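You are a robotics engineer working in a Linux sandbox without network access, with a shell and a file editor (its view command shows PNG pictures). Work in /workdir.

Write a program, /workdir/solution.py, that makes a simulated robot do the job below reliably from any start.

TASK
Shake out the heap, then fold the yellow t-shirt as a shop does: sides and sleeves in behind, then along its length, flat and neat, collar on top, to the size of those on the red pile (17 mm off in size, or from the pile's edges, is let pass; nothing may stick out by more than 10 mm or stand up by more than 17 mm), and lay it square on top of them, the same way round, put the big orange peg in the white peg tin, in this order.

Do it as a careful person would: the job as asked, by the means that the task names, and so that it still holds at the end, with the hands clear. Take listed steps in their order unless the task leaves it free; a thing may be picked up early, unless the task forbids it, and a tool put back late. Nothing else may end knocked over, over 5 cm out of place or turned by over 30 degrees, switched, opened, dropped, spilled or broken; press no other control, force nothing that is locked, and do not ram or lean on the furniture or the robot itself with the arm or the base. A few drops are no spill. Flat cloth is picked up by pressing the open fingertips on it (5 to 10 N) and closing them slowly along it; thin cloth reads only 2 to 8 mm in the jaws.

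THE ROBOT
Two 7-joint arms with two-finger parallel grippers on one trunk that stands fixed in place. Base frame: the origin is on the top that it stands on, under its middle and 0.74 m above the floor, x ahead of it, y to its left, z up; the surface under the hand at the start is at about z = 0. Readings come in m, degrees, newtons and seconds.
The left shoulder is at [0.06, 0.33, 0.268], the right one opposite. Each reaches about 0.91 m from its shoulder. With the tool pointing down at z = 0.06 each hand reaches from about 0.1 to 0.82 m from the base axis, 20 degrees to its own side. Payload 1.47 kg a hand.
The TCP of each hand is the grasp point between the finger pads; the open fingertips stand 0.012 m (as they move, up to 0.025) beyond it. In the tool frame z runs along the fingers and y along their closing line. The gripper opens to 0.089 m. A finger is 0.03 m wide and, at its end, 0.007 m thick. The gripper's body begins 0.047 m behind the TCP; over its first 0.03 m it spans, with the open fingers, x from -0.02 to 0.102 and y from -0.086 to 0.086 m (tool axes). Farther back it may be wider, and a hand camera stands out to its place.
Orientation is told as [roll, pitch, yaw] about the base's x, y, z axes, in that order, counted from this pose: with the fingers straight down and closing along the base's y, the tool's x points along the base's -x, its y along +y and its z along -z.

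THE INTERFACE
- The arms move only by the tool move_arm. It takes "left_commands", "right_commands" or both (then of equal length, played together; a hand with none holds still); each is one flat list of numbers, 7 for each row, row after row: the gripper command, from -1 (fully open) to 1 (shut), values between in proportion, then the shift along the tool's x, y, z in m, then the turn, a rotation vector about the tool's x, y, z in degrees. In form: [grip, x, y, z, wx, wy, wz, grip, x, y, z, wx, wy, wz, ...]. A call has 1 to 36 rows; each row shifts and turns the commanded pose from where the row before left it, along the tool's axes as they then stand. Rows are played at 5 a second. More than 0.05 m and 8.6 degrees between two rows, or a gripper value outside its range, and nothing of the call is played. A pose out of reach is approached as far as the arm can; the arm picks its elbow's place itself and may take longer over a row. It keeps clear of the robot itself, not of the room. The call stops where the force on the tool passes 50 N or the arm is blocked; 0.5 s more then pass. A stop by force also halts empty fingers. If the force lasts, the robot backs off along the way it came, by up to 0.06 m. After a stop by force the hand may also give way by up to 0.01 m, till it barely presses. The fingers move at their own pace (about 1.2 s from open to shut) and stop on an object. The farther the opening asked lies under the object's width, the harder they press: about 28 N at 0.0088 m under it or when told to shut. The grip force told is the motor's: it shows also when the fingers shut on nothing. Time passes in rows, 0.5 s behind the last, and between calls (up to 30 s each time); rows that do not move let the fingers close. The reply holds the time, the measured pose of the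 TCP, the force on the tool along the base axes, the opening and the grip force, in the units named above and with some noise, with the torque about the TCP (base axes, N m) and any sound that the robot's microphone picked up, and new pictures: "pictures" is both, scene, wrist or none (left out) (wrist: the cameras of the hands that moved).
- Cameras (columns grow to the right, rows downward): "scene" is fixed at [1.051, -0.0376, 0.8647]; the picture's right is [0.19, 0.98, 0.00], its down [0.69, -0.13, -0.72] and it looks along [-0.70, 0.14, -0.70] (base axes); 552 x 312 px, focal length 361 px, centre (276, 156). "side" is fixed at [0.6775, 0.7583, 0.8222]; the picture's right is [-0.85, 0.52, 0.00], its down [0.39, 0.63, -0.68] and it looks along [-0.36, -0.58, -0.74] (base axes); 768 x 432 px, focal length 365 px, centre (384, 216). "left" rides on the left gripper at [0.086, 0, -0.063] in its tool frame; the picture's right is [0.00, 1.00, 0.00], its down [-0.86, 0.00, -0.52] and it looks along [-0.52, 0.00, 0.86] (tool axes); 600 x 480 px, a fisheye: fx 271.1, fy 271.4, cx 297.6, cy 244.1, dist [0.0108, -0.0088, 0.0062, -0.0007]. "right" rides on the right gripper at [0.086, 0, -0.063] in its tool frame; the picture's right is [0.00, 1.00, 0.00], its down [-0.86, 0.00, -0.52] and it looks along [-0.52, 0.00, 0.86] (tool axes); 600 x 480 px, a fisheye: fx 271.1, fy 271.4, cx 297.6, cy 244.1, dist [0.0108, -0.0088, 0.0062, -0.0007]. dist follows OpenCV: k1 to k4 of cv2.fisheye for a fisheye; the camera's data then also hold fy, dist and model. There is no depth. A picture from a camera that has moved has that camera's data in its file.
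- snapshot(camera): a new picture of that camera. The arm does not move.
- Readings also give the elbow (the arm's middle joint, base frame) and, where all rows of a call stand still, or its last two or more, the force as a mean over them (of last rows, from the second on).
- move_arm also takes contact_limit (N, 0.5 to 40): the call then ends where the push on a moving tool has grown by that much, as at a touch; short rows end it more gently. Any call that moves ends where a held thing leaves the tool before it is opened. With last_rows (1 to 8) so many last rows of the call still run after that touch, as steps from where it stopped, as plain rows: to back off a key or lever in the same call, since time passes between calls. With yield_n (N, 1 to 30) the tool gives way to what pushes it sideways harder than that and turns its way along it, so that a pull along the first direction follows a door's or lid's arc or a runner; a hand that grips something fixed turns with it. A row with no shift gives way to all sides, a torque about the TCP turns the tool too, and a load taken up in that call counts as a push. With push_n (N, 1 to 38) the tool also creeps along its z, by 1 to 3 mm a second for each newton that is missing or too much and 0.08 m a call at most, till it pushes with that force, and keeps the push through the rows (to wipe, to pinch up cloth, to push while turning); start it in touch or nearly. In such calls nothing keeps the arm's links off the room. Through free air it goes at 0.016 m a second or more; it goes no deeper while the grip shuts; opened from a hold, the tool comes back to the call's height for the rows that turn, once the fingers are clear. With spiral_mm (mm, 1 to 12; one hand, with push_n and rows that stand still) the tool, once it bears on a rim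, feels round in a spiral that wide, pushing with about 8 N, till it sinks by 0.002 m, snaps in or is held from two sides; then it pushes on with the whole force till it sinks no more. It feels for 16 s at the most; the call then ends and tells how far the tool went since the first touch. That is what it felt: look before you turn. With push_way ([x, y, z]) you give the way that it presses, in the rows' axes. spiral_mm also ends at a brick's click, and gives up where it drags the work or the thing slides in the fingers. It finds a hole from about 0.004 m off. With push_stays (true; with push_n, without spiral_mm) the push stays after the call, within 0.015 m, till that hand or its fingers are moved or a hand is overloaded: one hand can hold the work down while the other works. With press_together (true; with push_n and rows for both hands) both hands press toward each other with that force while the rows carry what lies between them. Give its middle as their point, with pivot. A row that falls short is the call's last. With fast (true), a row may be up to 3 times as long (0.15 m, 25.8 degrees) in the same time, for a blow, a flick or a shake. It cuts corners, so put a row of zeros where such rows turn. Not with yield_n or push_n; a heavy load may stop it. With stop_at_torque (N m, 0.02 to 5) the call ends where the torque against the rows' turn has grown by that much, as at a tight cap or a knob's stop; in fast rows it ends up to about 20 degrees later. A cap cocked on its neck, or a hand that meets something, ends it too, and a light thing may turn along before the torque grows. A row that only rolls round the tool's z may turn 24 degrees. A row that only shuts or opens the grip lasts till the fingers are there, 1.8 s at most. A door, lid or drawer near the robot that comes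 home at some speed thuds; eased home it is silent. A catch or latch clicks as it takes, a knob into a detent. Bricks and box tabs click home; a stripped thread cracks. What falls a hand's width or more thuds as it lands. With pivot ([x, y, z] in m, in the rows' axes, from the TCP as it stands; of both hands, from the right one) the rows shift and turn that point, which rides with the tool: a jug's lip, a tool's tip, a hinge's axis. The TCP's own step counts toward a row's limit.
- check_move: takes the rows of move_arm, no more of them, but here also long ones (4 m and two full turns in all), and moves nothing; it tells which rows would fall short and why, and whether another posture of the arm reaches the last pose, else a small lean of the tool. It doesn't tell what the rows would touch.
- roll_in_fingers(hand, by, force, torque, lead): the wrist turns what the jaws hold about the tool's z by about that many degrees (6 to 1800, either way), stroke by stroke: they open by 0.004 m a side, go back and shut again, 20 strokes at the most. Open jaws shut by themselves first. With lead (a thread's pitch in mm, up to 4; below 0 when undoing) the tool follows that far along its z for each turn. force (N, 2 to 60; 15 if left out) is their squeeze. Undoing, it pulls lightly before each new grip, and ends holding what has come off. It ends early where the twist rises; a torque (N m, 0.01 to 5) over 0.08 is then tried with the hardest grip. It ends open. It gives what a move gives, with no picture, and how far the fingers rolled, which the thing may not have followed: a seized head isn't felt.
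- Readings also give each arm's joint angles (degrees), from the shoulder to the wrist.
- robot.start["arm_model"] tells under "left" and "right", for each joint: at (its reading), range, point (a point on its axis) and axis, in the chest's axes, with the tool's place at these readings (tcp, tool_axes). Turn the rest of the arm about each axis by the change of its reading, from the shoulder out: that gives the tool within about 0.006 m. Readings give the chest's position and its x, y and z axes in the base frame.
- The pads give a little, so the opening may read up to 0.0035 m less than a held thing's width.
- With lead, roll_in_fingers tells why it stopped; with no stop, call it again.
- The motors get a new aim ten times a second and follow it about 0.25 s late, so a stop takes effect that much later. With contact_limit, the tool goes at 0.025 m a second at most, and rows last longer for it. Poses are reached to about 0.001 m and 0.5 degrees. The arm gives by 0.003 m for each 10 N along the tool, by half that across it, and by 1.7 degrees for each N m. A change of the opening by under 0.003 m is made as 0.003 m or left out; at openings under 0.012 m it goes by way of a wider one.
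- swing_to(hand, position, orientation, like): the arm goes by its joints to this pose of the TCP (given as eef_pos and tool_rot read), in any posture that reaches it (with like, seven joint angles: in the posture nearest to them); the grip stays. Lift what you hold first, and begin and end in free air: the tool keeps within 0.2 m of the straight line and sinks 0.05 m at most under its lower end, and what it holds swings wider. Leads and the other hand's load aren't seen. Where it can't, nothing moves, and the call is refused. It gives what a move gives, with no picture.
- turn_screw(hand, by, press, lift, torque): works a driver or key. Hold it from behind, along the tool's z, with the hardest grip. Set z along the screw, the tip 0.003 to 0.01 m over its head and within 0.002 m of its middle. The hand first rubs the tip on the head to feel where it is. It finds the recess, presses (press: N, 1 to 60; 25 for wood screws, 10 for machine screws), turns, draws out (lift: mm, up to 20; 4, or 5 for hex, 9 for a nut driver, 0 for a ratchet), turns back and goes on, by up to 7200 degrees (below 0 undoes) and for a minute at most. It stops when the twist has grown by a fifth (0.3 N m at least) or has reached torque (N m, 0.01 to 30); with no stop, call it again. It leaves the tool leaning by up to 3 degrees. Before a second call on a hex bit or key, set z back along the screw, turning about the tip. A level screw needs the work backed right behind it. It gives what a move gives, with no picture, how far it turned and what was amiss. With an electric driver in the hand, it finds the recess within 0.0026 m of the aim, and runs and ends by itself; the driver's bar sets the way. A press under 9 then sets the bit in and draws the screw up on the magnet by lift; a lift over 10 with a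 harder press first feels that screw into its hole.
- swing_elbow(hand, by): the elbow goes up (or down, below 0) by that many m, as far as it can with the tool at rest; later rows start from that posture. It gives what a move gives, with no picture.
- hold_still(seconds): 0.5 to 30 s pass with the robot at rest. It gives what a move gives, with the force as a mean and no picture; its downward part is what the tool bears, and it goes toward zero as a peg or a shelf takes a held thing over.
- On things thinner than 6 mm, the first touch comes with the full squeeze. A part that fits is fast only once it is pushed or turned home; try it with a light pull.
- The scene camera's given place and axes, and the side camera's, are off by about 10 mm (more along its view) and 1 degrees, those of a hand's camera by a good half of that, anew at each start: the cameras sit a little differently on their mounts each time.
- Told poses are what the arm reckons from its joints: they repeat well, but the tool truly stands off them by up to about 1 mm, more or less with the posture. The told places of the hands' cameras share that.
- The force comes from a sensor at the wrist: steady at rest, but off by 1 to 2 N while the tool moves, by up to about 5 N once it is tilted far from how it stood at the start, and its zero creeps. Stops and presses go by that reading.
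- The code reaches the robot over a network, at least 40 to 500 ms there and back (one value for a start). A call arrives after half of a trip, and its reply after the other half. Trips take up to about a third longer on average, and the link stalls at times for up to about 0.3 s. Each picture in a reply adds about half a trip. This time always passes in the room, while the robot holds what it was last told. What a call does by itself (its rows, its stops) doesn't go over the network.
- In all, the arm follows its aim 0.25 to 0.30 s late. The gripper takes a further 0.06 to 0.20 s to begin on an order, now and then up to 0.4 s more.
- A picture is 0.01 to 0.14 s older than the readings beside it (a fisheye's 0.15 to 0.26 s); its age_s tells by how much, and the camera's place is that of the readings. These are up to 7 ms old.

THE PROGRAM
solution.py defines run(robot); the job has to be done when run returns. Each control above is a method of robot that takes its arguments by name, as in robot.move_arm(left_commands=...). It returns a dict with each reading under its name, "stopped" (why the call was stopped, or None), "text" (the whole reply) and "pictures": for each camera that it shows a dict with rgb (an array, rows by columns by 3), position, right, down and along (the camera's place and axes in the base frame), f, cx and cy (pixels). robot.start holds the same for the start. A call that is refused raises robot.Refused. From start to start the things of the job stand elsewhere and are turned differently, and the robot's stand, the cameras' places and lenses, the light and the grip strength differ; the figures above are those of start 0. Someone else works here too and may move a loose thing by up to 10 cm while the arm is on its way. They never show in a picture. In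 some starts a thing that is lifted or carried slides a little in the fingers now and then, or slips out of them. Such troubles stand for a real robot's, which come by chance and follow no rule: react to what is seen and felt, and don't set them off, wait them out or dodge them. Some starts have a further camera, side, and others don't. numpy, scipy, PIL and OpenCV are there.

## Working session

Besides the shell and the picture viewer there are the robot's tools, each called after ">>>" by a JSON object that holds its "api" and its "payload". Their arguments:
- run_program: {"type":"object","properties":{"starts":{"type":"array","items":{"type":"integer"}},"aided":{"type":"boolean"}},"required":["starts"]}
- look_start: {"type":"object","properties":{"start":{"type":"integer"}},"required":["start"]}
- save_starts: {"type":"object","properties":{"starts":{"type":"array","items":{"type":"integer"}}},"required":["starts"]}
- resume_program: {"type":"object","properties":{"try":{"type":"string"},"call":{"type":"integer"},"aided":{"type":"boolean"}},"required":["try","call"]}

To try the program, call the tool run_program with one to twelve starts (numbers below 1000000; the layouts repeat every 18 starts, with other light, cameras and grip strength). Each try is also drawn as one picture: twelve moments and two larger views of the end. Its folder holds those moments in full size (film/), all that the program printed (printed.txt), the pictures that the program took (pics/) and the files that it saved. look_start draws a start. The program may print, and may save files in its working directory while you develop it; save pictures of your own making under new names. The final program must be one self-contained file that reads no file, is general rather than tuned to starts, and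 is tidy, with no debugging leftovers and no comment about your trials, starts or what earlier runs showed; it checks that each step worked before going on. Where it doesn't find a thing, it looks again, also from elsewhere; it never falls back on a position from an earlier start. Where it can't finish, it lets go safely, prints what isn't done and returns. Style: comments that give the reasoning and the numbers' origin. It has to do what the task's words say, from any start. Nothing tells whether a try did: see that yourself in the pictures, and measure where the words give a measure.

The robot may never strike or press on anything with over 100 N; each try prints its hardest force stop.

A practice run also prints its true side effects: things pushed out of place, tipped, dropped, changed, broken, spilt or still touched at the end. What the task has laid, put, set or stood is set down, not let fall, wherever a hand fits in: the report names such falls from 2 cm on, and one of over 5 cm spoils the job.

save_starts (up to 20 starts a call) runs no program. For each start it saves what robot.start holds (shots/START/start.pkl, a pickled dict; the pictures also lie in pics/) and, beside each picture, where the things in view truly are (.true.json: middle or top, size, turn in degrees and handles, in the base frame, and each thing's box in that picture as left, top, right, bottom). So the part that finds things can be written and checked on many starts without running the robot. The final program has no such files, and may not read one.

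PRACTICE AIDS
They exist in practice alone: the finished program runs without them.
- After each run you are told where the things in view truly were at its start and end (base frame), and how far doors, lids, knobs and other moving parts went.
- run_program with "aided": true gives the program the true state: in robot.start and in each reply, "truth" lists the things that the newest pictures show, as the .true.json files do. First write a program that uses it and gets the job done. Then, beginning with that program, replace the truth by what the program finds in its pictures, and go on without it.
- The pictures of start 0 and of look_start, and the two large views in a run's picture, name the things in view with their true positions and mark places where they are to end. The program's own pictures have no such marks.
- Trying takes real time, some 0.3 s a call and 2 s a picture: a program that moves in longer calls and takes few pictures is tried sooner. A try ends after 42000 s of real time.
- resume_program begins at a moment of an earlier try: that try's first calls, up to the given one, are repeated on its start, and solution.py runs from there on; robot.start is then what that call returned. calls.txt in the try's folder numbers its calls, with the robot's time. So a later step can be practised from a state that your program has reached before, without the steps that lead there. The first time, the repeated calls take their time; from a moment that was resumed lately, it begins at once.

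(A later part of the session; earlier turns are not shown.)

```bash
cd /workdir; sed -n 1,420p job.py
```

```text
"""Shake out a heaped t-shirt, fold it as a shop does, lay it on the red pile, put the peg in its tin.

Only the two hand cameras are used, since washing hangs in front of the fixed one. Lengths are in m and
angles in degrees, in the base frame, where the table top is z = 0.
"""
import contextlib
import itertools

import cv2
import numpy as np
from scipy import ndimage
from scipy.spatial import cKDTree
from scipy.spatial.transform import Rotation

UP = np.array([0.0, 0.0, 1.0])
BOTH = ("left", "right")
SIDE = {"left": 1, "right": -1}
SIDES = np.array([1.0, -1.0])


class Setback(Exception):
    """A step did not come off. The hands let go, and the work goes on from a new look."""


def unit(v):
    return v / (np.linalg.norm(v, axis=-1, keepdims=True) + 1e-12)


def flat(v):
    """Points or directions of two or three numbers, laid into the table's plane."""
    v = np.asarray(v, float)
    return np.concatenate([v[..., :2], np.zeros(v.shape[:-1] + (1,))], axis=-1)


def heading(angle):
    angle = np.radians(angle)
    return np.stack([np.cos(angle), np.sin(angle), 0 * angle], axis=-1)


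def azimuth(v):
    return np.degrees(np.arctan2(v[..., 1], v[..., 0]))


def wrap(angle, period=360):
    return (angle + period / 2) % period - period / 2


def angle_between(a, b):
    return abs(wrap(azimuth(a) - azimuth(b)))


def column(values):
    """One number for each hand, shaped so that it scales one vector for each hand."""
    return np.reshape(values, (-1, 1))


# ---------------------------------------------------------------------------------------------------------
# Moving. A pose is seven numbers: the place of the shut fingertips, the yaw (the azimuth of the hand's camera
# side), the lean (a level vector, as long as the angle by which the fingers point that way), and the gap.
# ---------------------------------------------------------------------------------------------------------

OPEN = 0.089          # the widest gap of the fingers
FINGER_WIDTH = 0.029
TIP = 0.0245          # shut fingertips stand this far beyond the TCP
WRIST = 0.27          # from the TCP back to the wrist, by the arm's model
WRIST_OFFSET = 0.076  # the model's sideways step from the wrist to the forearm
SPAN = (0.145, 0.638)  # from shoulder to forearm's end, a little inside what the elbow's range allows
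WRIST_TURN = 160      # the last joint turns 170 degrees either way from the arm's azimuth; 10 are kept in hand
ROW_SHIFT, ROW_TURN = 0.049, 8.5
ROWS_A_CALL = 10  # about two seconds, after which the readings are checked
SHOULDER = {hand: np.array([0.06, 0.33 * SIDE[hand], 0.268]) for hand in BOTH}
HAND_DOWN = np.diag([-1.0, 1.0, -1.0])  # the tool's axes at roll, pitch and yaw 0


def tip_rise(gap):
    """How much higher than shut ones the fingertips stand at this gap: they swing on links of 0.055 m."""
    return TIP + 0.030 - np.sqrt(0.055 ** 2 - (gap / 2 - 0.009) ** 2)


def tool_axes(yaw, lean):
    upright = np.column_stack([heading(yaw), np.cross(-UP, heading(yaw)), -UP])
    return Rotation.from_rotvec(np.cross(-UP, lean), degrees=True).as_matrix() @ upright


def span(hand, tip, lean):
    """How far the arm is stretched, from the shoulder to the forearm's end, when the fingertips are at `tip`."""
    fingers = tool_axes(0.0, lean)[:, 2]
    wrist = tip - (TIP + WRIST) * fingers - SHOULDER[hand]
    along = wrist @ fingers
    return np.hypot(np.linalg.norm(wrist - along * fingers) - WRIST_OFFSET, along)


def tool_frame(hand, pose):
    """The TCP and the axes for a pose; the hand leans out or in as far as it must to reach it."""
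    tip, lean = pose[:3], flat(pose[4:6])
    outward = unit(flat(tip - SHOULDER[hand]))
    for _ in range(100):
        stretch = span(hand, tip, lean)
        if SPAN[0] < stretch < SPAN[1]:
            break
        lean = lean + outward * (0.5 if stretch >= SPAN[1] else -0.5)
    axes = tool_axes(pose[3], lean)
    return tip - TIP * axes[:, 2], axes


def stance(hand, edge, inward):
    """The line along which to pinch an edge, and the lean that it takes to reach it.

    A lean along that line would lift one finger off the table, so the hand leans square to it, and the line
    is turned by up to 30 degrees if that helps. The pinch starts 3 and ends 7 degrees aslant by itself.
    """
    choices = itertools.product((0, -15, 15, -30, 30), range(-35, 36, 5))
    for skew, angle in sorted(choices, key=lambda choice: abs(choice[0]) / 2 + abs(choice[1])):
        line = heading(azimuth(inward) + skew)
        lean = angle * np.cross(UP, line)
        if all(SPAN[0] < span(hand, edge + line * inside, lean + line * aslant) < SPAN[1]
               for inside, aslant in ((0.006, 3), (0.02, 7))):
            return line, lean
    return inward, 0 * UP


def row_between(old, new):
    """The shift and the turn, in the old frame's axes, that lead from one tool frame to the next."""
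    turn = Rotation.from_matrix(old[1].T @ new[1]).as_rotvec(degrees=True)
    return old[1].T @ (new[0] - old[0]), turn


def within_turn(hand, place, yaw):
    """The nearest yaw that the last joint can give at this place."""
    arm = azimuth(place - SHOULDER[hand])
    return np.clip(yaw, arm - WRIST_TURN, arm + WRIST_TURN)


class Arms:
    """The robot with its newest readings."""

    def __init__(self, robot):
        self.robot = robot
        self.reading = dict(robot.start)
        self.gap = {hand: OPEN for hand in BOTH}
        self.lean = {hand: np.zeros(2) for hand in BOTH}  # as last asked for, without what reach added to it

    def call(self, control, **arguments):
        try:
            reply = getattr(self.robot, control)(**arguments)
        except self.robot.Refused as refusal:
            self.reading.update(self.robot.hold_still(seconds=0.5))
            raise Setback(f"the robot refused a move: {refusal}") from refusal
        self.reading.update(reply)
        return reply

    def frame(self, hand):
        axes = Rotation.from_euler("xyz", self.reading[hand + "_tool_rot"], degrees=True).as_matrix()
        return np.array(self.reading[hand + "_eef_pos"], float), axes @ HAND_DOWN

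    def pose(self, hand):
        tcp, axes = self.frame(hand)
        tip = tcp + TIP * axes[:, 2]
        lean = unit(flat(axes[:, 2])) * np.degrees(np.arccos(np.clip(-axes[2, 2], -1, 1)))
        upright = Rotation.from_rotvec(np.cross(UP, lean), degrees=True).as_matrix() @ axes
        arm = azimuth(tip - SHOULDER[hand])
        return np.r_[tip, arm + wrap(azimuth(upright[:, 0]) - arm), lean[:2], self.gap[hand]]

    def opening(self, hand):
        return self.reading[hand + "_opening"]

    def swing(self, hand, at, yaw, lean):
        """Goes by the joints into the plain elbow-up posture, from which the yaw has its whole range."""
        tcp, axes = tool_frame(hand, np.r_[at, yaw, lean[:2]])
        arm = azimuth(tcp - SHOULDER[hand])
        like = [-SIDE[hand] * arm, -25, 0, 130, 0, 85, SIDE[hand] * (yaw - arm)]
        self.call("swing_to", hand=hand, position=tcp.tolist(), like=[float(q) for q in like],
                  orientation=Rotation.from_matrix(axes @ HAND_DOWN).as_euler("xyz", degrees=True).tolist())

    def raise_elbow(self, hand):
        """The upper arm's roll wanders from move to move, till the shoulder locks or the elbows meet.

        This takes it back, and needs free air round the hand. If the robot refuses, the arm stays as it is.
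        """
        if abs(self.reading[hand + "_joint angles"][2]) > 20:
            pose = self.pose(hand)
            with contextlib.suppress(Setback):
                self.swing(hand, pose[:3], pose[3], flat(pose[4:6]))

    def move(self, *hands):
        return Move(self, hands)


class Move:
    """A path for one hand, or for two in step. Each argument is one value for all of them or one for each."""

    def __init__(self, arms, hands):
        self.arms, self.hands = arms, hands
        self.lean = np.array([arms.lean[hand] for hand in hands])
        self.restart()

    def restart(self):
        self.poses = [np.array([self.arms.pose(hand) for hand in self.hands])]
        self.frames = [[self.arms.frame(hand) for hand in self.hands]]

    @property
    def tip(self):
        return self.poses[-1][:, :3]

    @property
    def yaw(self):
        return self.poses[-1][:, 3]

    def to(self, at=None, yaw=None, lean=None, gap=None, rows=1, step=ROW_SHIFT):
        """Goes straight to a pose, in as many rows as the limits of a row ask for."""
        start, goal = self.poses[-1].copy(), self.poses[-1].copy()
        if at is not None:
            goal[:, :3] = at
        if yaw is not None:
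            goal[:, 3] = yaw
        if lean is not None:
            self.lean[:] = lean[..., :2]
        if at is not None or lean is not None:
            goal[:, 4:6] = self.lean
        if gap is not None:
            start[:, 6] = goal[:, 6] = gap
        far = max(np.linalg.norm((goal - start)[:, :3], axis=1).max() / step,
                  np.abs(goal - start)[:, 3].max() / ROW_TURN)
        least = max(rows, int(np.ceil(far)))
        for rows in range(least, least + 40):
            poses = np.linspace(start, goal, rows + 1)[1:]
            frames = [[tool_frame(hand, pose) for hand, pose in zip(self.hands, row)] for row in poses]
            steps = [row_between(old, new) for before, after in zip([self.frames[-1]] + frames, frames)
                     for old, new in zip(before, after)]
            if all(np.linalg.norm(shift) <= max(step, ROW_SHIFT) and np.linalg.norm(turn) <= ROW_TURN
                   for shift, turn in steps):
                self.poses += list(poses)
                self.frames += frames
                return self
        raise Setback("a place is out of reach")

    def by(self, shift, **options):
        return self.to(self.tip + shift, **options)

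    def wait(self, rows=1):
        return self.to(rows=rows)

    def play(self, pictures="none", rows_a_call=ROWS_A_CALL, **options):
        """Plays the rows so far and returns the last reply; the path then goes on from where the hands are."""
        count = len(self.poses) - 1
        for part in np.array_split(np.arange(count), -(-count // rows_a_call)):
            commands = {}
            for k, hand in enumerate(self.hands):
                rows = [np.r_[(1 - 2 * self.poses[i + 1][k, 6] / OPEN,
                               *row_between(self.frames[i][k], self.frames[i + 1][k]))] for i in part]
                commands[hand + "_commands"] = np.concatenate(rows).tolist()
                self.arms.gap[hand], self.arms.lean[hand] = self.poses[part[-1] + 1][k, 6], self.lean[k].copy()
            reply = self.arms.call("move_arm", pictures=pictures if part[-1] == count - 1 else "none",
                                   **commands, **options)
            if reply["stopped"] and "contact_limit" in options:
                break
            short = max(np.linalg.norm(self.arms.frame(hand)[0] - frame[0])
                        for hand, frame in zip(self.hands, self.frames[part[-1] + 1]))
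            if reply["stopped"] or short > 0.02:
                raise Setback(reply["stopped"] or "a hand fell short of its place")
        self.restart()
        return reply

    def pinch(self, edge, inward, yaw, sideways, inside=0.024, above=0.06, heights=(0.0, 0.0)):
        """Takes a cloth's edge, one finger pressing it down at `inside` from the edge, the other beside it.

        The hand moves inward while it shuts: the inner finger stays put, and the outer one pushes the edge up
        against it. `heights` are the aims of the outer and the inner fingertip. The outer one has to skim the
        table, so that no layer slips under it, but pressed onto the bare wood it would jam as it slides.
        """
        rise = heights[1] - heights[0]
        tilt = column(np.radians(np.linalg.norm(sideways, axis=-1)))

        def lean(gap):
            return sideways + inward * np.degrees(np.arcsin(rise / (max(gap, 0.01 + 1.5 * rise) + 0.007)))

        def lower(gap):
            return (UP * np.cos(tilt) - unit(sideways) * np.sin(tilt)) * tip_rise(max(0.02, gap))

        # A finger that leans sideways touches with one corner, and holds with the half of its width next to that.
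        corner = (unit(sideways) * np.minimum(0.5, tilt / 0.4) + UP * np.sin(tilt)) * FINGER_WIDTH / 2
        gap = inside + 0.012
        middle = edge + inward * (inside - gap / 2) + UP * np.mean(heights) + corner
        self.to(middle + UP * above, yaw, lean(gap), gap).to(middle + UP * (0.016 + rise))
        self.to(middle - lower(gap), rows=2).wait()
        rows = round(gap / 0.012)
        for done in np.arange(1, rows + 1) / rows:
            self.to(middle + inward * 0.4 * gap * done - lower(gap * (1 - done + 1 / rows)),
                    lean=lean(gap * (1 - done)), gap=0)
        return self.wait()

    def fold_over(self, end, lean=0, turn=0):
        """Carries pinched cloth over to `end` on a tent-shaped way, on which the flap never pulls at its fold."""
        start, yaw, first = self.tip.copy(), self.yaw.copy(), flat(self.lean)
        half = np.linalg.norm(flat(end - start), axis=1, keepdims=True) / 2
        rows = max(6, int(np.ceil(half.max() / 0.013)), int(np.abs(turn).max() / 7.5))
        for k in np.arange(1, rows + 1) / rows:
            s = (k + (1 - np.cos(np.pi * k)) / 2) / 2
            height = half * (0.375 * np.sqrt(max(0, 1 - (2 * s - 1) ** 2)) + 0.45 * (1 - abs(2 * s - 1)))
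            self.to(start + (end - start) * s + UP * (height + 0.004 * (k < 1)), yaw + turn * k,
                    first * (1 - k) + unit(flat(start - end)) * lean * k)
        return self

    def release(self, way, gap=0.03):
        """Opens, and strokes the bit that stood between the fingers flat along `way` before it rises."""
        dip = gap / 2 * np.sin(np.radians(np.linalg.norm(self.lean, axis=1)))  # of a leaning hand's lower finger
        self.by(UP * column(dip), gap=gap).by(way * 0.012 + UP * 0.003).by(way * 0.012 + UP * 0.008)
        return self.by(way * 0.006 + UP * 0.02).by(UP * 0.045)

    def check_hold(self):
        """Shut fingers read 0 when empty and at least 2 mm on cloth."""
        for hand in self.hands:
            if self.arms.opening(hand) < 0.001:
                raise Setback(f"the {hand} hand holds nothing")
        return self


# ---------------------------------------------------------------------------------------------------------
# Seeing. Pictures are redrawn as maps of a level plane. What lies at that height is at the same place in all
# of them and what stands above it is not, so the part that all maps agree on is a thing's outline there.
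# ---------------------------------------------------------------------------------------------------------

CAMERA_AT = np.array([0.086, 0.0, -0.063])  # the hand camera's place and axes in the tool frame
CAMERA_AXES = np.array([[0, 1, 0], [-0.856, 0, -0.517], [-0.517, 0, 0.856]]).T


class Grid:
    """A map of the table around a centre, with +x up and +y to the left."""

    def __init__(self, centre, half, cell):
        self.cell, self.corner = cell, np.asarray(centre[:2], float) + half
        self.shape = tuple(int(2 * h / cell) for h in np.broadcast_to(half, 2))

    def points(self, z):
        rows, columns = np.indices(self.shape, dtype=np.float32)
        x, y = self.corner[0] - self.cell * rows, self.corner[1] - self.cell * columns
        return np.stack([x, y, 0 * x + z], axis=-1).astype(np.float32)

    def places(self, pixels):
        return flat(self.corner - self.cell * np.asarray(pixels, float)[..., ::-1])

    def pixels(self, places):
        return ((self.corner - places[..., :2]) / self.cell)[..., ::-1]


class View:
    """A hand camera's picture, with its errors taken out.

    They are seven numbers: the shift and the turn by which the camera sits off its told place, and its red cast.
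    """

    def __init__(self, picture, opening, errors):
        self.picture, self.opening = picture, opening
        told = np.array([picture["right"], picture["down"], picture["along"]], float).T
        self.at = np.array(picture["position"], float) + told @ errors[:3]
        self.axes = told @ Rotation.from_rotvec(errors[3:6]).as_matrix()
        # Clipped highlights have lost their colour, so the balance fades out toward white.
        self.rgb = np.dstack([np.interp(level, [0, 190, 255], [0, 190 * np.exp(errors[6] * share), 255])
                              for level, share in zip(cv2.split(picture["rgb"]), (-0.5, 0, 0.5))]).astype(np.uint8)
        # Usable is the lens's circle above the gripper's body, less the two fingers and their links.
        self.clear = np.zeros(picture["rgb"].shape[:2], np.uint8)
        cv2.circle(self.clear, (int(picture["cx"]), int(picture["cy"])), 285, 1, -1)
        self.clear[405:] = 0
        end = TIP + 0.006 - tip_rise(opening)
        finger = ((-0.008, end), (0.014, end), (-0.008, -0.035), (0.04, -0.035), (0.06, -0.06))
        for side in SIDES:
            box = np.array([(x, side * (opening / 2 + y), z) for x in (-0.022, 0.022) for y, z in finger])
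            shape = self.lens((box - CAMERA_AT) @ CAMERA_AXES).astype(np.int32)
            cv2.fillConvexPoly(self.clear, cv2.convexHull(shape), 0)

    def lens(self, rays):
        """OpenCV's fisheye model; rays more than 80 degrees off the axis go outside the picture."""
        picture, k = self.picture, self.picture["dist"]
        radius = np.hypot(rays[..., 0], rays[..., 1]) + 1e-9
        angle = np.arctan2(radius, rays[..., 2])
        bent = angle * np.polyval([k[3], k[2], k[1], k[0], 1], angle ** 2)
        scale = np.where(angle < 1.4, bent, 10) / radius
        return np.stack([picture["cx"] + picture["f"] * rays[..., 0] * scale,
                         picture["cy"] + picture["fy"] * rays[..., 1] * scale], axis=-1).astype(np.float32)

    def pixels(self, places):
        return self.lens((places - self.at.astype(np.float32)) @ self.axes.astype(np.float32))

    def onto(self, grid, z):
        """The map of the plane at height z, and where it is seen no flatter than about 25 degrees."""
        places = grid.points(z)
        pixels = self.pixels(places)
        seen = cv2.remap(self.clear, pixels, None, cv2.INTER_NEAREST) > 0
        seen &= np.linalg.norm(places - self.at.astype(np.float32), axis=-1) < 2.3 * (self.at[2] - z)
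        return cv2.remap(self.rgb, pixels, None, cv2.INTER_LINEAR), seen


def hsv(rgb):
    """Hue in degrees, saturation and value from 0 to 1, after the picture's grain is smoothed away."""
    return cv2.split(cv2.cvtColor(cv2.GaussianBlur(rgb, (0, 0), 0.7).astype(np.float32) / 255, cv2.COLOR_RGB2HSV))


# The hues' limits lie between neighbours: pile 0 to 11, peg 12 to 30, shirt 37 to 49, table 87 to 159.
def yellow(hue, saturation, value):
    """Sunlight turns the shirt pale and pinkish. Glare on the planks is paler and greener; their shade, olive."""
    least = np.interp(value, [0.45, 0.8, 1.0], [0.45, 0.17, 0.12]) + np.interp(hue, [48, 64], [0, 0.07])
    reddest = np.where((value > 0.8) & (saturation < 0.45), 26, 33)
    return (hue > reddest) & (hue < np.where(value > 0.95, 64, 56)) & (value > 0.18) & (saturation > least)


def green(hue, saturation, _):
    return (hue > 70) & (hue < 170) & (saturation > 0.04)


def red(hue, saturation, value):
    return ((hue < 15) | (hue > 335)) & (saturation > 0.3) & (value > 0.18)


def orange(hue, saturation, value):
    return (hue > 8) & (hue < 33) & (saturation > np.interp(value, [0.7, 0.95], [0.38, 0.22])) & (value > 0.18)


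def cloth_or_planks(hue, saturation, _):
    """None of what the tin shows: it is white, grey or brown in its own shade, and orange round the peg."""
    return ((hue < 8) | (hue > 40)) & (saturation > np.where(hue > 90, 0.15, 0.45))
```

```bash
cd /workdir; sed -n 420,790p job.py
```

```text
    return ((hue < 8) | (hue > 40)) & (saturation > np.where(hue > 90, 0.15, 0.45))


def neither_shirt_nor_table(hue, saturation, value):
    return ((hue < 28) | (hue > 172)) & (saturation > 0.4) & (value > 0.18)


def morph(mask, operation, radius):
    kernel = cv2.getStructuringElement(cv2.MORPH_ELLIPSE, (2 * radius + 1, 2 * radius + 1))
    return cv2.morphologyEx(mask.astype(np.uint8), operation, kernel) > 0


def smooth(image, seen, sigma):
    """Blurs the seen part of a map without drawing in the rest."""
    weight = seen.astype(np.float32)
    return cv2.GaussianBlur(image * weight, (0, 0), sigma) / (cv2.GaussianBlur(weight, (0, 0), sigma) + 1e-6)


def bleached(colours, seen, plain):
    """Where an overexposed view shows the sunlit shirt as cream or white, which are also the colours of glare.

    That is so at the cells which another view shows `plain` yellow, and these tell how pale it may be elsewhere.
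    """
    hue, saturation, value = colours
    clipped = seen & (value > 0.95) & ((hue > 33) & (hue < 70) | (saturation < 0.04))
    known = saturation[clipped & morph(plain, cv2.MORPH_ERODE, 4)]
    palest = max(0.04, 0.75 * np.percentile(known, 20)) if known.size > 200 else 1
    return clipped & (plain | (saturation > palest))


def agreement(views, grid, z, colour):
    """For each cell, the share of the views that show it in this colour, among those that see it."""
    maps, seen = zip(*(view.onto(grid, z) for view in views))
    maps = [hsv(rgb) for rgb in maps]
    votes = np.array([colour(*colours) & part for colours, part in zip(maps, seen)])
    if colour is yellow:
        votes |= [bleached(colours, part, votes.any(axis=0)) for colours, part in zip(maps, seen)]
    return votes.sum(axis=0) / np.maximum(np.sum(seen, axis=0), 1)


def colour_cast(views, grid):
    """How much redder than blue a camera shows the planks, which in white light have as much of each."""
    colours = np.concatenate([rgb[seen] for rgb, seen in (view.onto(grid, 0.0) for view in views)])
    colours = colours[(colours.min(axis=1) > 20) & (colours.argmax(axis=1) > 0)]
    # The planks' own glare and shade make up a part of what they show, so only 0.8 of it is blamed on the camera.
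    return np.clip(0.8 * (np.median(np.log(colours[:, 0] / colours[:, 2])) + 0.03), -0.5, 0.5)


def grain_map(view, grid, blur, stride):
    """Where a view shows the planks, their grain, its slope, and how it drifts as the camera shifts and turns."""
    rgb, seen = view.onto(grid, 0.0)
    seen &= morph(morph(green(*hsv(rgb)), cv2.MORPH_CLOSE, 3), cv2.MORPH_ERODE, 3)
    grain = np.log(rgb[..., 1].astype(np.float32) + 12)
    grain = smooth(grain, seen, blur) - smooth(grain, seen, 2.5 * blur)
    grain /= np.sqrt(smooth(grain ** 2, seen, 5 * blur) + 1e-4)
    slope = -np.dstack(np.gradient(grain)) / grid.cell
    some = np.s_[::stride, ::stride]
    rays = grid.points(0.0)[some][..., None, :] - view.at
    normals = np.eye(3)[:2] - UP * np.swapaxes(rays[..., :2] / rays[..., 2:], -1, -2)
    drift = np.concatenate([normals @ view.axes, np.cross(rays, normals) @ view.axes], axis=-1)
    return morph(seen, cv2.MORPH_ERODE, int(blur) + 1)[some], grain[some], slope[some], drift


def camera_errors(views, centre):
    """A camera's errors, as View takes them: those at which the table's grain matches in all its views.

    The told place is some 5 mm and 0.5 degrees off, and twice as far along the view, which would cost 10 mm on
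    the table. This is a Gauss-Newton fit from coarse to fine, on maps freed of shading, with a weak prior.
    """
    grid = Grid(centre, np.array([0.30, 0.36]), 0.002)
    prior = 10 * np.diag(np.array([0.005, 0.005, 0.012, 0.01, 0.01, 0.01]) ** -2)
    errors = np.r_[np.zeros(6), colour_cast(views, grid)]
    for blur, stride in ((4, 3), (4, 3), (2.5, 2), (2.5, 2), (1.5, 2), (1.5, 2), (1, 2), (1, 1)):
        maps = [grain_map(View(view.picture, view.opening, errors), grid, blur, stride) for view in views]
        effects, misses = [], []
        for (seen, grain, slope, drift), (seen2, grain2, slope2, drift2) in itertools.combinations(maps, 2):
            both = seen & seen2
            effects.append(np.einsum("ni,nik->nk", (slope + slope2)[both] / 2, (drift - drift2)[both]))
            misses.append((grain - grain2)[both])
        effects, misses = np.concatenate(effects), np.concatenate(misses)
        weighted = effects.T / (1 + (misses / 0.8) ** 2)
        errors[:6] += np.linalg.solve(weighted @ effects + prior, 1.5 * weighted @ misses - prior @ errors[:6])
    return errors


def polyline(corners, spacing):
    """Evenly spaced points along the straight pieces between the corners."""
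    corners = np.asarray(corners, float)
    length = np.r_[0, np.cumsum(np.linalg.norm(np.diff(corners, axis=0), axis=1))]
    steps = np.linspace(0, length[-1], max(2, round(length[-1] / spacing) + 1))
    return np.column_stack([np.interp(steps, length, values) for values in corners.T])


class Outline:
    """The edge of a patch on a map, as points 2 mm apart that run anticlockwise."""

    SPACING = 0.002

    def __init__(self, contour, grid):
        points = grid.places(contour[:, 0])
        points = ndimage.gaussian_filter1d(points, 1.5, axis=0, mode="wrap")
        points = polyline(np.vstack([points, points[:1]]), self.SPACING)[:-1]
        slices = np.cross(points, np.roll(points, -1, axis=0))[:, 2] / 2
        self.centre = slices @ (points + np.roll(points, -1, axis=0)) / 3 / slices.sum()
        self.area = abs(slices.sum())
        self.points = points if slices.sum() > 0 else points[::-1]
        self.normals = unit(np.cross(np.roll(self.points, -3, axis=0) - np.roll(self.points, 3, axis=0), UP))
        self.tree = cKDTree(self.points)

    def distance(self, places):
        return self.tree.query(places)[0]

    def nearest(self, places):
        return self.points[self.tree.query(places)[1]]

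    def stretch(self, start, end):
        """The straight line along the points from one index to another, and how far they lie off it on average."""
        points = np.roll(self.points, -start, axis=0)[:(end - start) % len(self.points)]
        line = Frame(points.mean(axis=0), points[len(points) // 2:].mean(axis=0) - points.mean(axis=0))
        return line, np.abs(line.measures(points)[0]).mean()

    def corners(self, leg=0.03):
        """The outward corners as (place, inward direction, turn), judged over legs of this length; at least one."""
        k = round(leg / self.SPACING)
        before = unit(self.points - np.roll(self.points, k, axis=0))
        after = unit(np.roll(self.points, -k, axis=0) - self.points)
        turn = wrap(azimuth(after) - azimuth(before))
        peaks = (turn >= min(45, turn.max())) & (turn == ndimage.maximum_filter1d(turn, 2 * k + 1, mode="wrap"))
        return [(self.points[i], unit(after[i] - before[i]), turn[i]) for i in np.flatnonzero(peaks)]

    def farthest_corner(self, way):
        """The corner that lies farthest along `way`; a right angle counts for 2 cm more than a blunt one."""
        return max(self.corners(), key=lambda corner: corner[0] @ way + 0.02 * min(corner[2], 90) / 45)[:2]

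    def corner_opposite(self, place):
        return max(self.corners(), key=lambda corner: np.linalg.norm(corner[0] - place))[:2]

    def box(self):
        """The smallest rectangle round it, as its centre, its long axis, its length and its width."""
        corners = flat(cv2.boxPoints(cv2.minAreaRect(self.points[:, :2].astype(np.float32))))
        short, long = sorted([corners[1] - corners[0], corners[2] - corners[1]], key=np.linalg.norm)
        return corners.mean(axis=0), unit(long), np.linalg.norm(long), np.linalg.norm(short)

    def fit(self, model, frame):
        """Slides a frame till the model's (u, v) points lie on the outline; returns it and their misses."""
        for _ in range(15):
            places = frame.place(*model.T)
            miss, nearest = self.tree.query(places)
            normals, pivot = self.normals[nearest], places.mean(axis=0)
            effects = np.column_stack([normals[:, :2], np.cross(places - pivot, normals)[:, 2]])
            weighted = effects.T / (1 + (miss / 0.005) ** 2)
            errors = np.sum((self.points[nearest] - places) * normals, axis=1)
            change = np.linalg.solve(weighted @ effects + np.diag([0.1, 0.1, 0.001]), weighted @ errors)
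            turn = Rotation.from_rotvec(UP * change[2])
            frame = Frame(pivot + turn.apply(frame.origin - pivot) + flat(change), turn.apply(frame.down))
        return frame, self.distance(frame.place(*model.T))


def outlines(mask, grid, least_area):
    """The patches of a mask, largest first."""
    contours, _ = cv2.findContours(mask.astype(np.uint8), cv2.RETR_EXTERNAL, cv2.CHAIN_APPROX_NONE)
    found = [Outline(c, grid) for c in contours if cv2.contourArea(c) * grid.cell ** 2 > least_area]
    return sorted(found, key=lambda outline: -outline.area)


class Frame:
    """A shirt's own measures: v runs from the collar's points down its length, u across it."""

    def __init__(self, origin, down):
        self.origin, self.down = flat(origin), unit(flat(down))
        self.across = np.cross(UP, self.down)

    def place(self, u, v):
        return self.origin + np.multiply.outer(u, self.across) + np.multiply.outer(v, self.down)

    def measures(self, places):
        return (places - self.origin) @ self.across, (places - self.origin) @ self.down


class Table:
    """The top's outline: the hull of the green planks, which also spans their sunlit and covered parts."""

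    def __init__(self, views):
        grid = Grid([0.4, 0.0], np.array([0.55, 1.1]), 0.004)
        planks = morph(agreement(views, grid, 0.0, green) > 0.6, cv2.MORPH_CLOSE, 3)
        found = outlines(morph(planks, cv2.MORPH_OPEN, 2), grid, 0.2)
        if not found:
            raise Setback("the table is not in sight")
        self.corners = flat(cv2.boxPoints(cv2.minAreaRect(found[0].points[:, :2].astype(np.float32))))
        self.far_edge = np.sort(self.corners[:, 0])[2]

    def patches(self, views, grid, z, colour, least_area, share=0.85, beyond=0.0):
        """The outlines of one colour at height z, leaving out the floor and the wood past the table's edge."""
        top = np.zeros(grid.shape, np.uint8)
        corners = self.corners + np.sign(self.corners - self.corners.mean(axis=0)) * beyond
        cv2.fillConvexPoly(top, grid.pixels(corners).round().astype(np.int32), 1)
        mask = (agreement(views, grid, z, colour) > share) & (top > 0)
        return outlines(morph(morph(mask, cv2.MORPH_CLOSE, 2), cv2.MORPH_OPEN, 2), grid, least_area)


# The t-shirt as it lies flat: its length, the width of its hem, and its top edge from shoulder to shoulder.
SHIRT_LENGTH, HEM_WIDTH = 0.42, 0.318
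SHOULDERS = polyline([(-0.135, 0.047), (-0.051, 0), (-0.028, 0.011), (0, 0.014),
                      (0.028, 0.011), (0.051, 0), (0.135, 0.047)], 0.005)
# A sleeve with its tip at the origin: from the underarm round the cuff and along the shoulder to the collar.
SLEEVE = polyline([(0.107, 0.03), (0.10, 0), (0, 0), (-0.007, 0.07), (0.006, 0.222), (0.04, 0.26), (0.06, 0.31)], 0.008)
PILE_RIM = 0.007  # a finger meets the pile this far outside the outline that shows from above
PILE_TOP = 0.042  # two folded shirts of 21 mm
TIN_RADIUS, TIN_HEIGHT = 0.046, 0.06
PEG_LENGTH, PEG_HEIGHT = 0.068, 0.016


def find_hem(outline):
    """The hem's corners, left one first, and the way up the shirt; None if no edge passes for the hem.

    No other edge of the shirt is a third of a metre long with a straight side square to it at both ends. The
    sides are judged over 0.12 m, and the 24 mm next to a corner are left out, as it may be tucked under.
    """
    corners = [outline.tree.query(corner[0])[1] for corner in outline.corners()]
    skip, side = round(0.024 / outline.SPACING), round(0.12 / outline.SPACING)
    for a, b in itertools.permutations(corners, 2):
        if not 0.75 < (b - a) % len(outline.points) * outline.SPACING / HEM_WIDTH < 1.25:
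            continue
        (first, hem, second), misses = zip(*(outline.stretch(*ends) for ends in (
            (a - side, a - skip), (a + skip, b - skip), (b + skip, b + side))))
        inward = unit(second.down - first.down)
        # A shirt laid by its sleeves trails away from the robot, so only a hem within 28 degrees of that counts.
        if (max(misses) > 0.006 or angle_between(-first.down, second.down) > 20
                or angle_between(hem.across, inward) > 16 or inward[0] > -0.88):
            continue
        ends = [line.place(0, -hem.measures(line.origin)[0] / (line.down @ hem.across)) for line in (first, second)]
        if 0.85 < np.linalg.norm(ends[0] - ends[1]) / HEM_WIDTH < 1.12:
            return np.array(sorted(ends, key=lambda end: -end[1])), inward
    return None


def likeliest_sleeve(outline):
    """Among the corners that trail behind the edge by which the shirt was laid, the one most like a sleeve's tip."""
    def misfit(corner):
        place, inward, _ = corner
        fits = [outline.fit(SLEEVE * (side, 1), Frame(place, heading(azimuth(inward) - 45 * side))) for side in SIDES]
        return min(np.minimum(miss, 0.015).mean() + (np.linalg.norm(frame.origin - place) > 0.025)
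                   for frame, miss in fits)

    trailing = [corner for corner in outline.corners() if corner[0][0] > outline.points[:, 0].min() + 0.08]
    return min(trailing, key=misfit)[:2] if trailing else outline.farthest_corner(heading(0))


def find_flat_shirt(outline, hem):
    """The shirt's frame if it lies flat: collar and shoulders whole, square to the sides and at full length."""
    corners, inward = hem
    middle = corners.mean(axis=0)
    along = Frame(middle, np.sum(corners - outline.nearest(corners + 0.15 * inward), axis=0))
    u, v = along.measures(outline.points)
    top, miss = outline.fit(SHOULDERS, Frame(along.place(0, v[np.abs(u) < 0.08].min()), along.down))
    shirt = Frame(top.origin, middle - top.origin)
    skew = max(angle_between(way, shirt.down) for way in (top.down, along.down))
    whole = abs(np.linalg.norm(middle - top.origin) / SHIRT_LENGTH - 1) < 0.09
    return shirt if whole and skew < 7 and miss.mean() < 0.005 and miss.max() < 0.02 else None


def shows_front(views, shirt):
    """Whether the front's deep neckline, a thin dark seam 0.12 m wide and 0.07 m deep, is on top.

    The best fitting arc is scored in units of the cloth's own mottle: the front gives about 2, the back 1.
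    """
    t = np.linspace(-0.85, 0.85, 60)
    arcs = np.array([shirt.place(shift + 0.06 * t, depth - (depth - 0.012) * np.abs(t) ** power)
                     for shift in np.linspace(-0.008, 0.008, 9) for depth in np.linspace(0.06, 0.078, 13)
                     for power in (1.5, 2, 2.5)]) + UP * 0.004
    across = np.cross(UP, unit(np.gradient(arcs, axis=1)))
    scores = []
    for view in views:
        light = cv2.GaussianBlur(np.log(view.picture["rgb"].sum(axis=-1, dtype=np.float32) + 30), (0, 0), 0.6)
        left, seam, right = (cv2.remap(light, view.pixels(arcs + step * across), None, cv2.INTER_LINEAR)
                             for step in (-0.003, 0, 0.003))
        dark = (left + right) / 2 - seam
        scores.append(np.clip(dark / (np.median(np.abs(dark)) + 1e-4), -3, 3).mean(axis=1).max())
    return np.mean(scores) > 1.6


class Packet:
    """A folded shirt: its frame with the origin amid the collar end, its size and its middle."""

    def __init__(self, outline, down=None, rim=0.0):
        centre, axis, length, _ = outline.box()
        if down is None:
            collar = SHOULDERS[np.abs(SHOULDERS[:, 0]) < 0.075]
            down = min((axis, -axis), key=lambda way: outline.fit(
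                collar, Frame(centre - way * length / 2, way))[1].mean())
        if abs(axis @ down) < 0.7:
            axis = np.cross(axis, UP)
        frame = Frame(centre, axis * np.sign(axis @ down))
        # The two long sides give a finer direction than the box, which any one bump tilts.
        for _ in range(2):
            u, v = frame.measures(outline.points)
            sides = [(side * u > 0.04) & (np.abs(v - 0.01) < 0.07) for side in SIDES]
            if min(side.sum() for side in sides) < 5:
                raise Setback("what should be a folded shirt has no straight sides")
            slope, middle = np.mean([np.polyfit(v[side], u[side], 1) for side in sides], axis=0)
            frame = Frame(frame.place(middle, 0), frame.down + slope * frame.across)
        u, v = frame.measures(outline.points)
        half, end = np.median(np.abs(u[sides[0] | sides[1]])), np.median(v[(v > 0) & (np.abs(u) < 0.07)])
        self.outline, self.frame = outline, Frame(frame.place(0, v.min() - rim), frame.down)
        self.width, self.length = 2 * (half + rim), end - v.min() + 2 * rim
        self.pose = Frame(self.frame.place(0, self.length / 2), frame.down)
        self.sticks_out = max(np.abs(u).max() - half, v.max() - end)
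        # The outline shows about 2 mm more than the cloth's extremes, which are thin.
        self.extent = np.array([np.ptp(u), np.ptp(v)]) - 0.002

    def size_miss(self, other):
        return np.abs(np.array([(self.width, self.length), self.extent]) - (other.width, other.length)).max()

    def beyond(self, places):
        """How far these places lie outside its rectangle."""
        u, v = self.pose.measures(places)
        return np.maximum(np.abs(u) - self.width / 2, np.abs(v) - self.length / 2)

    def edge_miss(self, other):
        """How far at worst its edges lie from the other's: at one of its four corners, or anywhere outward."""
        across, along = np.array([-0.5, 0.5, -0.5, 0.5]), np.array([0, 0, 1, 1])
        u, v = other.frame.measures(self.frame.place(across * self.width, along * self.length))
        return max(np.abs([u - across * other.width, v - along * other.length]).max(),
                   other.beyond(self.outline.points).max())


def find_tin(views, grid, table):
    """The tin's middle, where a disc ends in a round, bright rim at the tin's height; None if there is none.

    The rim scores the share of it at which the light falls off outward: 0.6 to 0.9, and anything else under 0.5.
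    """
    reach = int((TIN_RADIUS + 0.006) / grid.cell)
    spokes = np.mgrid[-reach:reach + 1, -reach:reach + 1] * grid.cell
    radius = np.hypot(*spokes) + 1e-9
    ring, disc = np.exp(-((radius - TIN_RADIUS) / 0.002) ** 2), 1.0 * (radius < TIN_RADIUS)
    rim, voters = np.zeros(grid.shape), np.zeros(grid.shape)
    for view in views:
        rgb, seen = view.onto(grid, TIN_HEIGHT)
        # White differs most from the green planks in red.
        slope = np.gradient(cv2.GaussianBlur(np.log(rgb[..., 0] + 20.0), (0, 0), 0.8))
        slope /= np.hypot(*slope) + 0.03
        whole = cv2.filter2D(1.0 * seen, -1, ring / ring.sum()) > 0.97
        rim -= whole * sum(cv2.filter2D(s, -1, ring / ring.sum() * spoke / radius) for s, spoke in zip(slope, spokes))
        voters += whole
    dyed = cv2.filter2D(agreement(views, grid, TIN_HEIGHT, cloth_or_planks), -1, disc / disc.sum())
    # The arms' own feet, which are white and round too, stand behind x = 0.15.
    points = grid.points(0.0)
    on_table = ((points[..., :2] > table.corners.min(axis=0)[:2] + 0.03)
                & (points[..., :2] < table.corners.max(axis=0)[:2] - 0.03)).all(axis=-1) & (points[..., 0] > 0.17)
    score = rim / np.maximum(voters, 1) * (dyed < 0.5) * on_table
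    best = np.unravel_index(score.argmax(), grid.shape)
    return grid.places(best[::-1]) if score[best] > 0.5 else None


def find_peg(views, grid, table):
    """The peg's middle and long axis; None if nothing orange has its size. The floor behind the robot is orange too."""
    for outline in table.patches(views, grid, PEG_HEIGHT * 0.75, orange, 0.0003, share=0.6, beyond=-0.008):
        centre, axis, length, width = outline.box()
        if abs(length - PEG_LENGTH) < 0.02 and 0.009 < width < 0.034 and centre[0] > 0.03:
            return centre, axis
    return None


def holds_peg(views, tin):
    """Whether the tin's floor shows the peg's strong orange; empty, it is no more than a dull brown."""
    grid = Grid(tin, 0.034, 0.001)
    share = agreement(views, grid, PEG_HEIGHT, lambda hue, saturation, _: (hue < 36) & (saturation > 0.6))
    return share[np.linalg.norm(grid.points(0.0) - tin, axis=-1) < 0.034].mean() > 0.1

# ---------------------------------------------------------------------------------------------------------
# The job.
```

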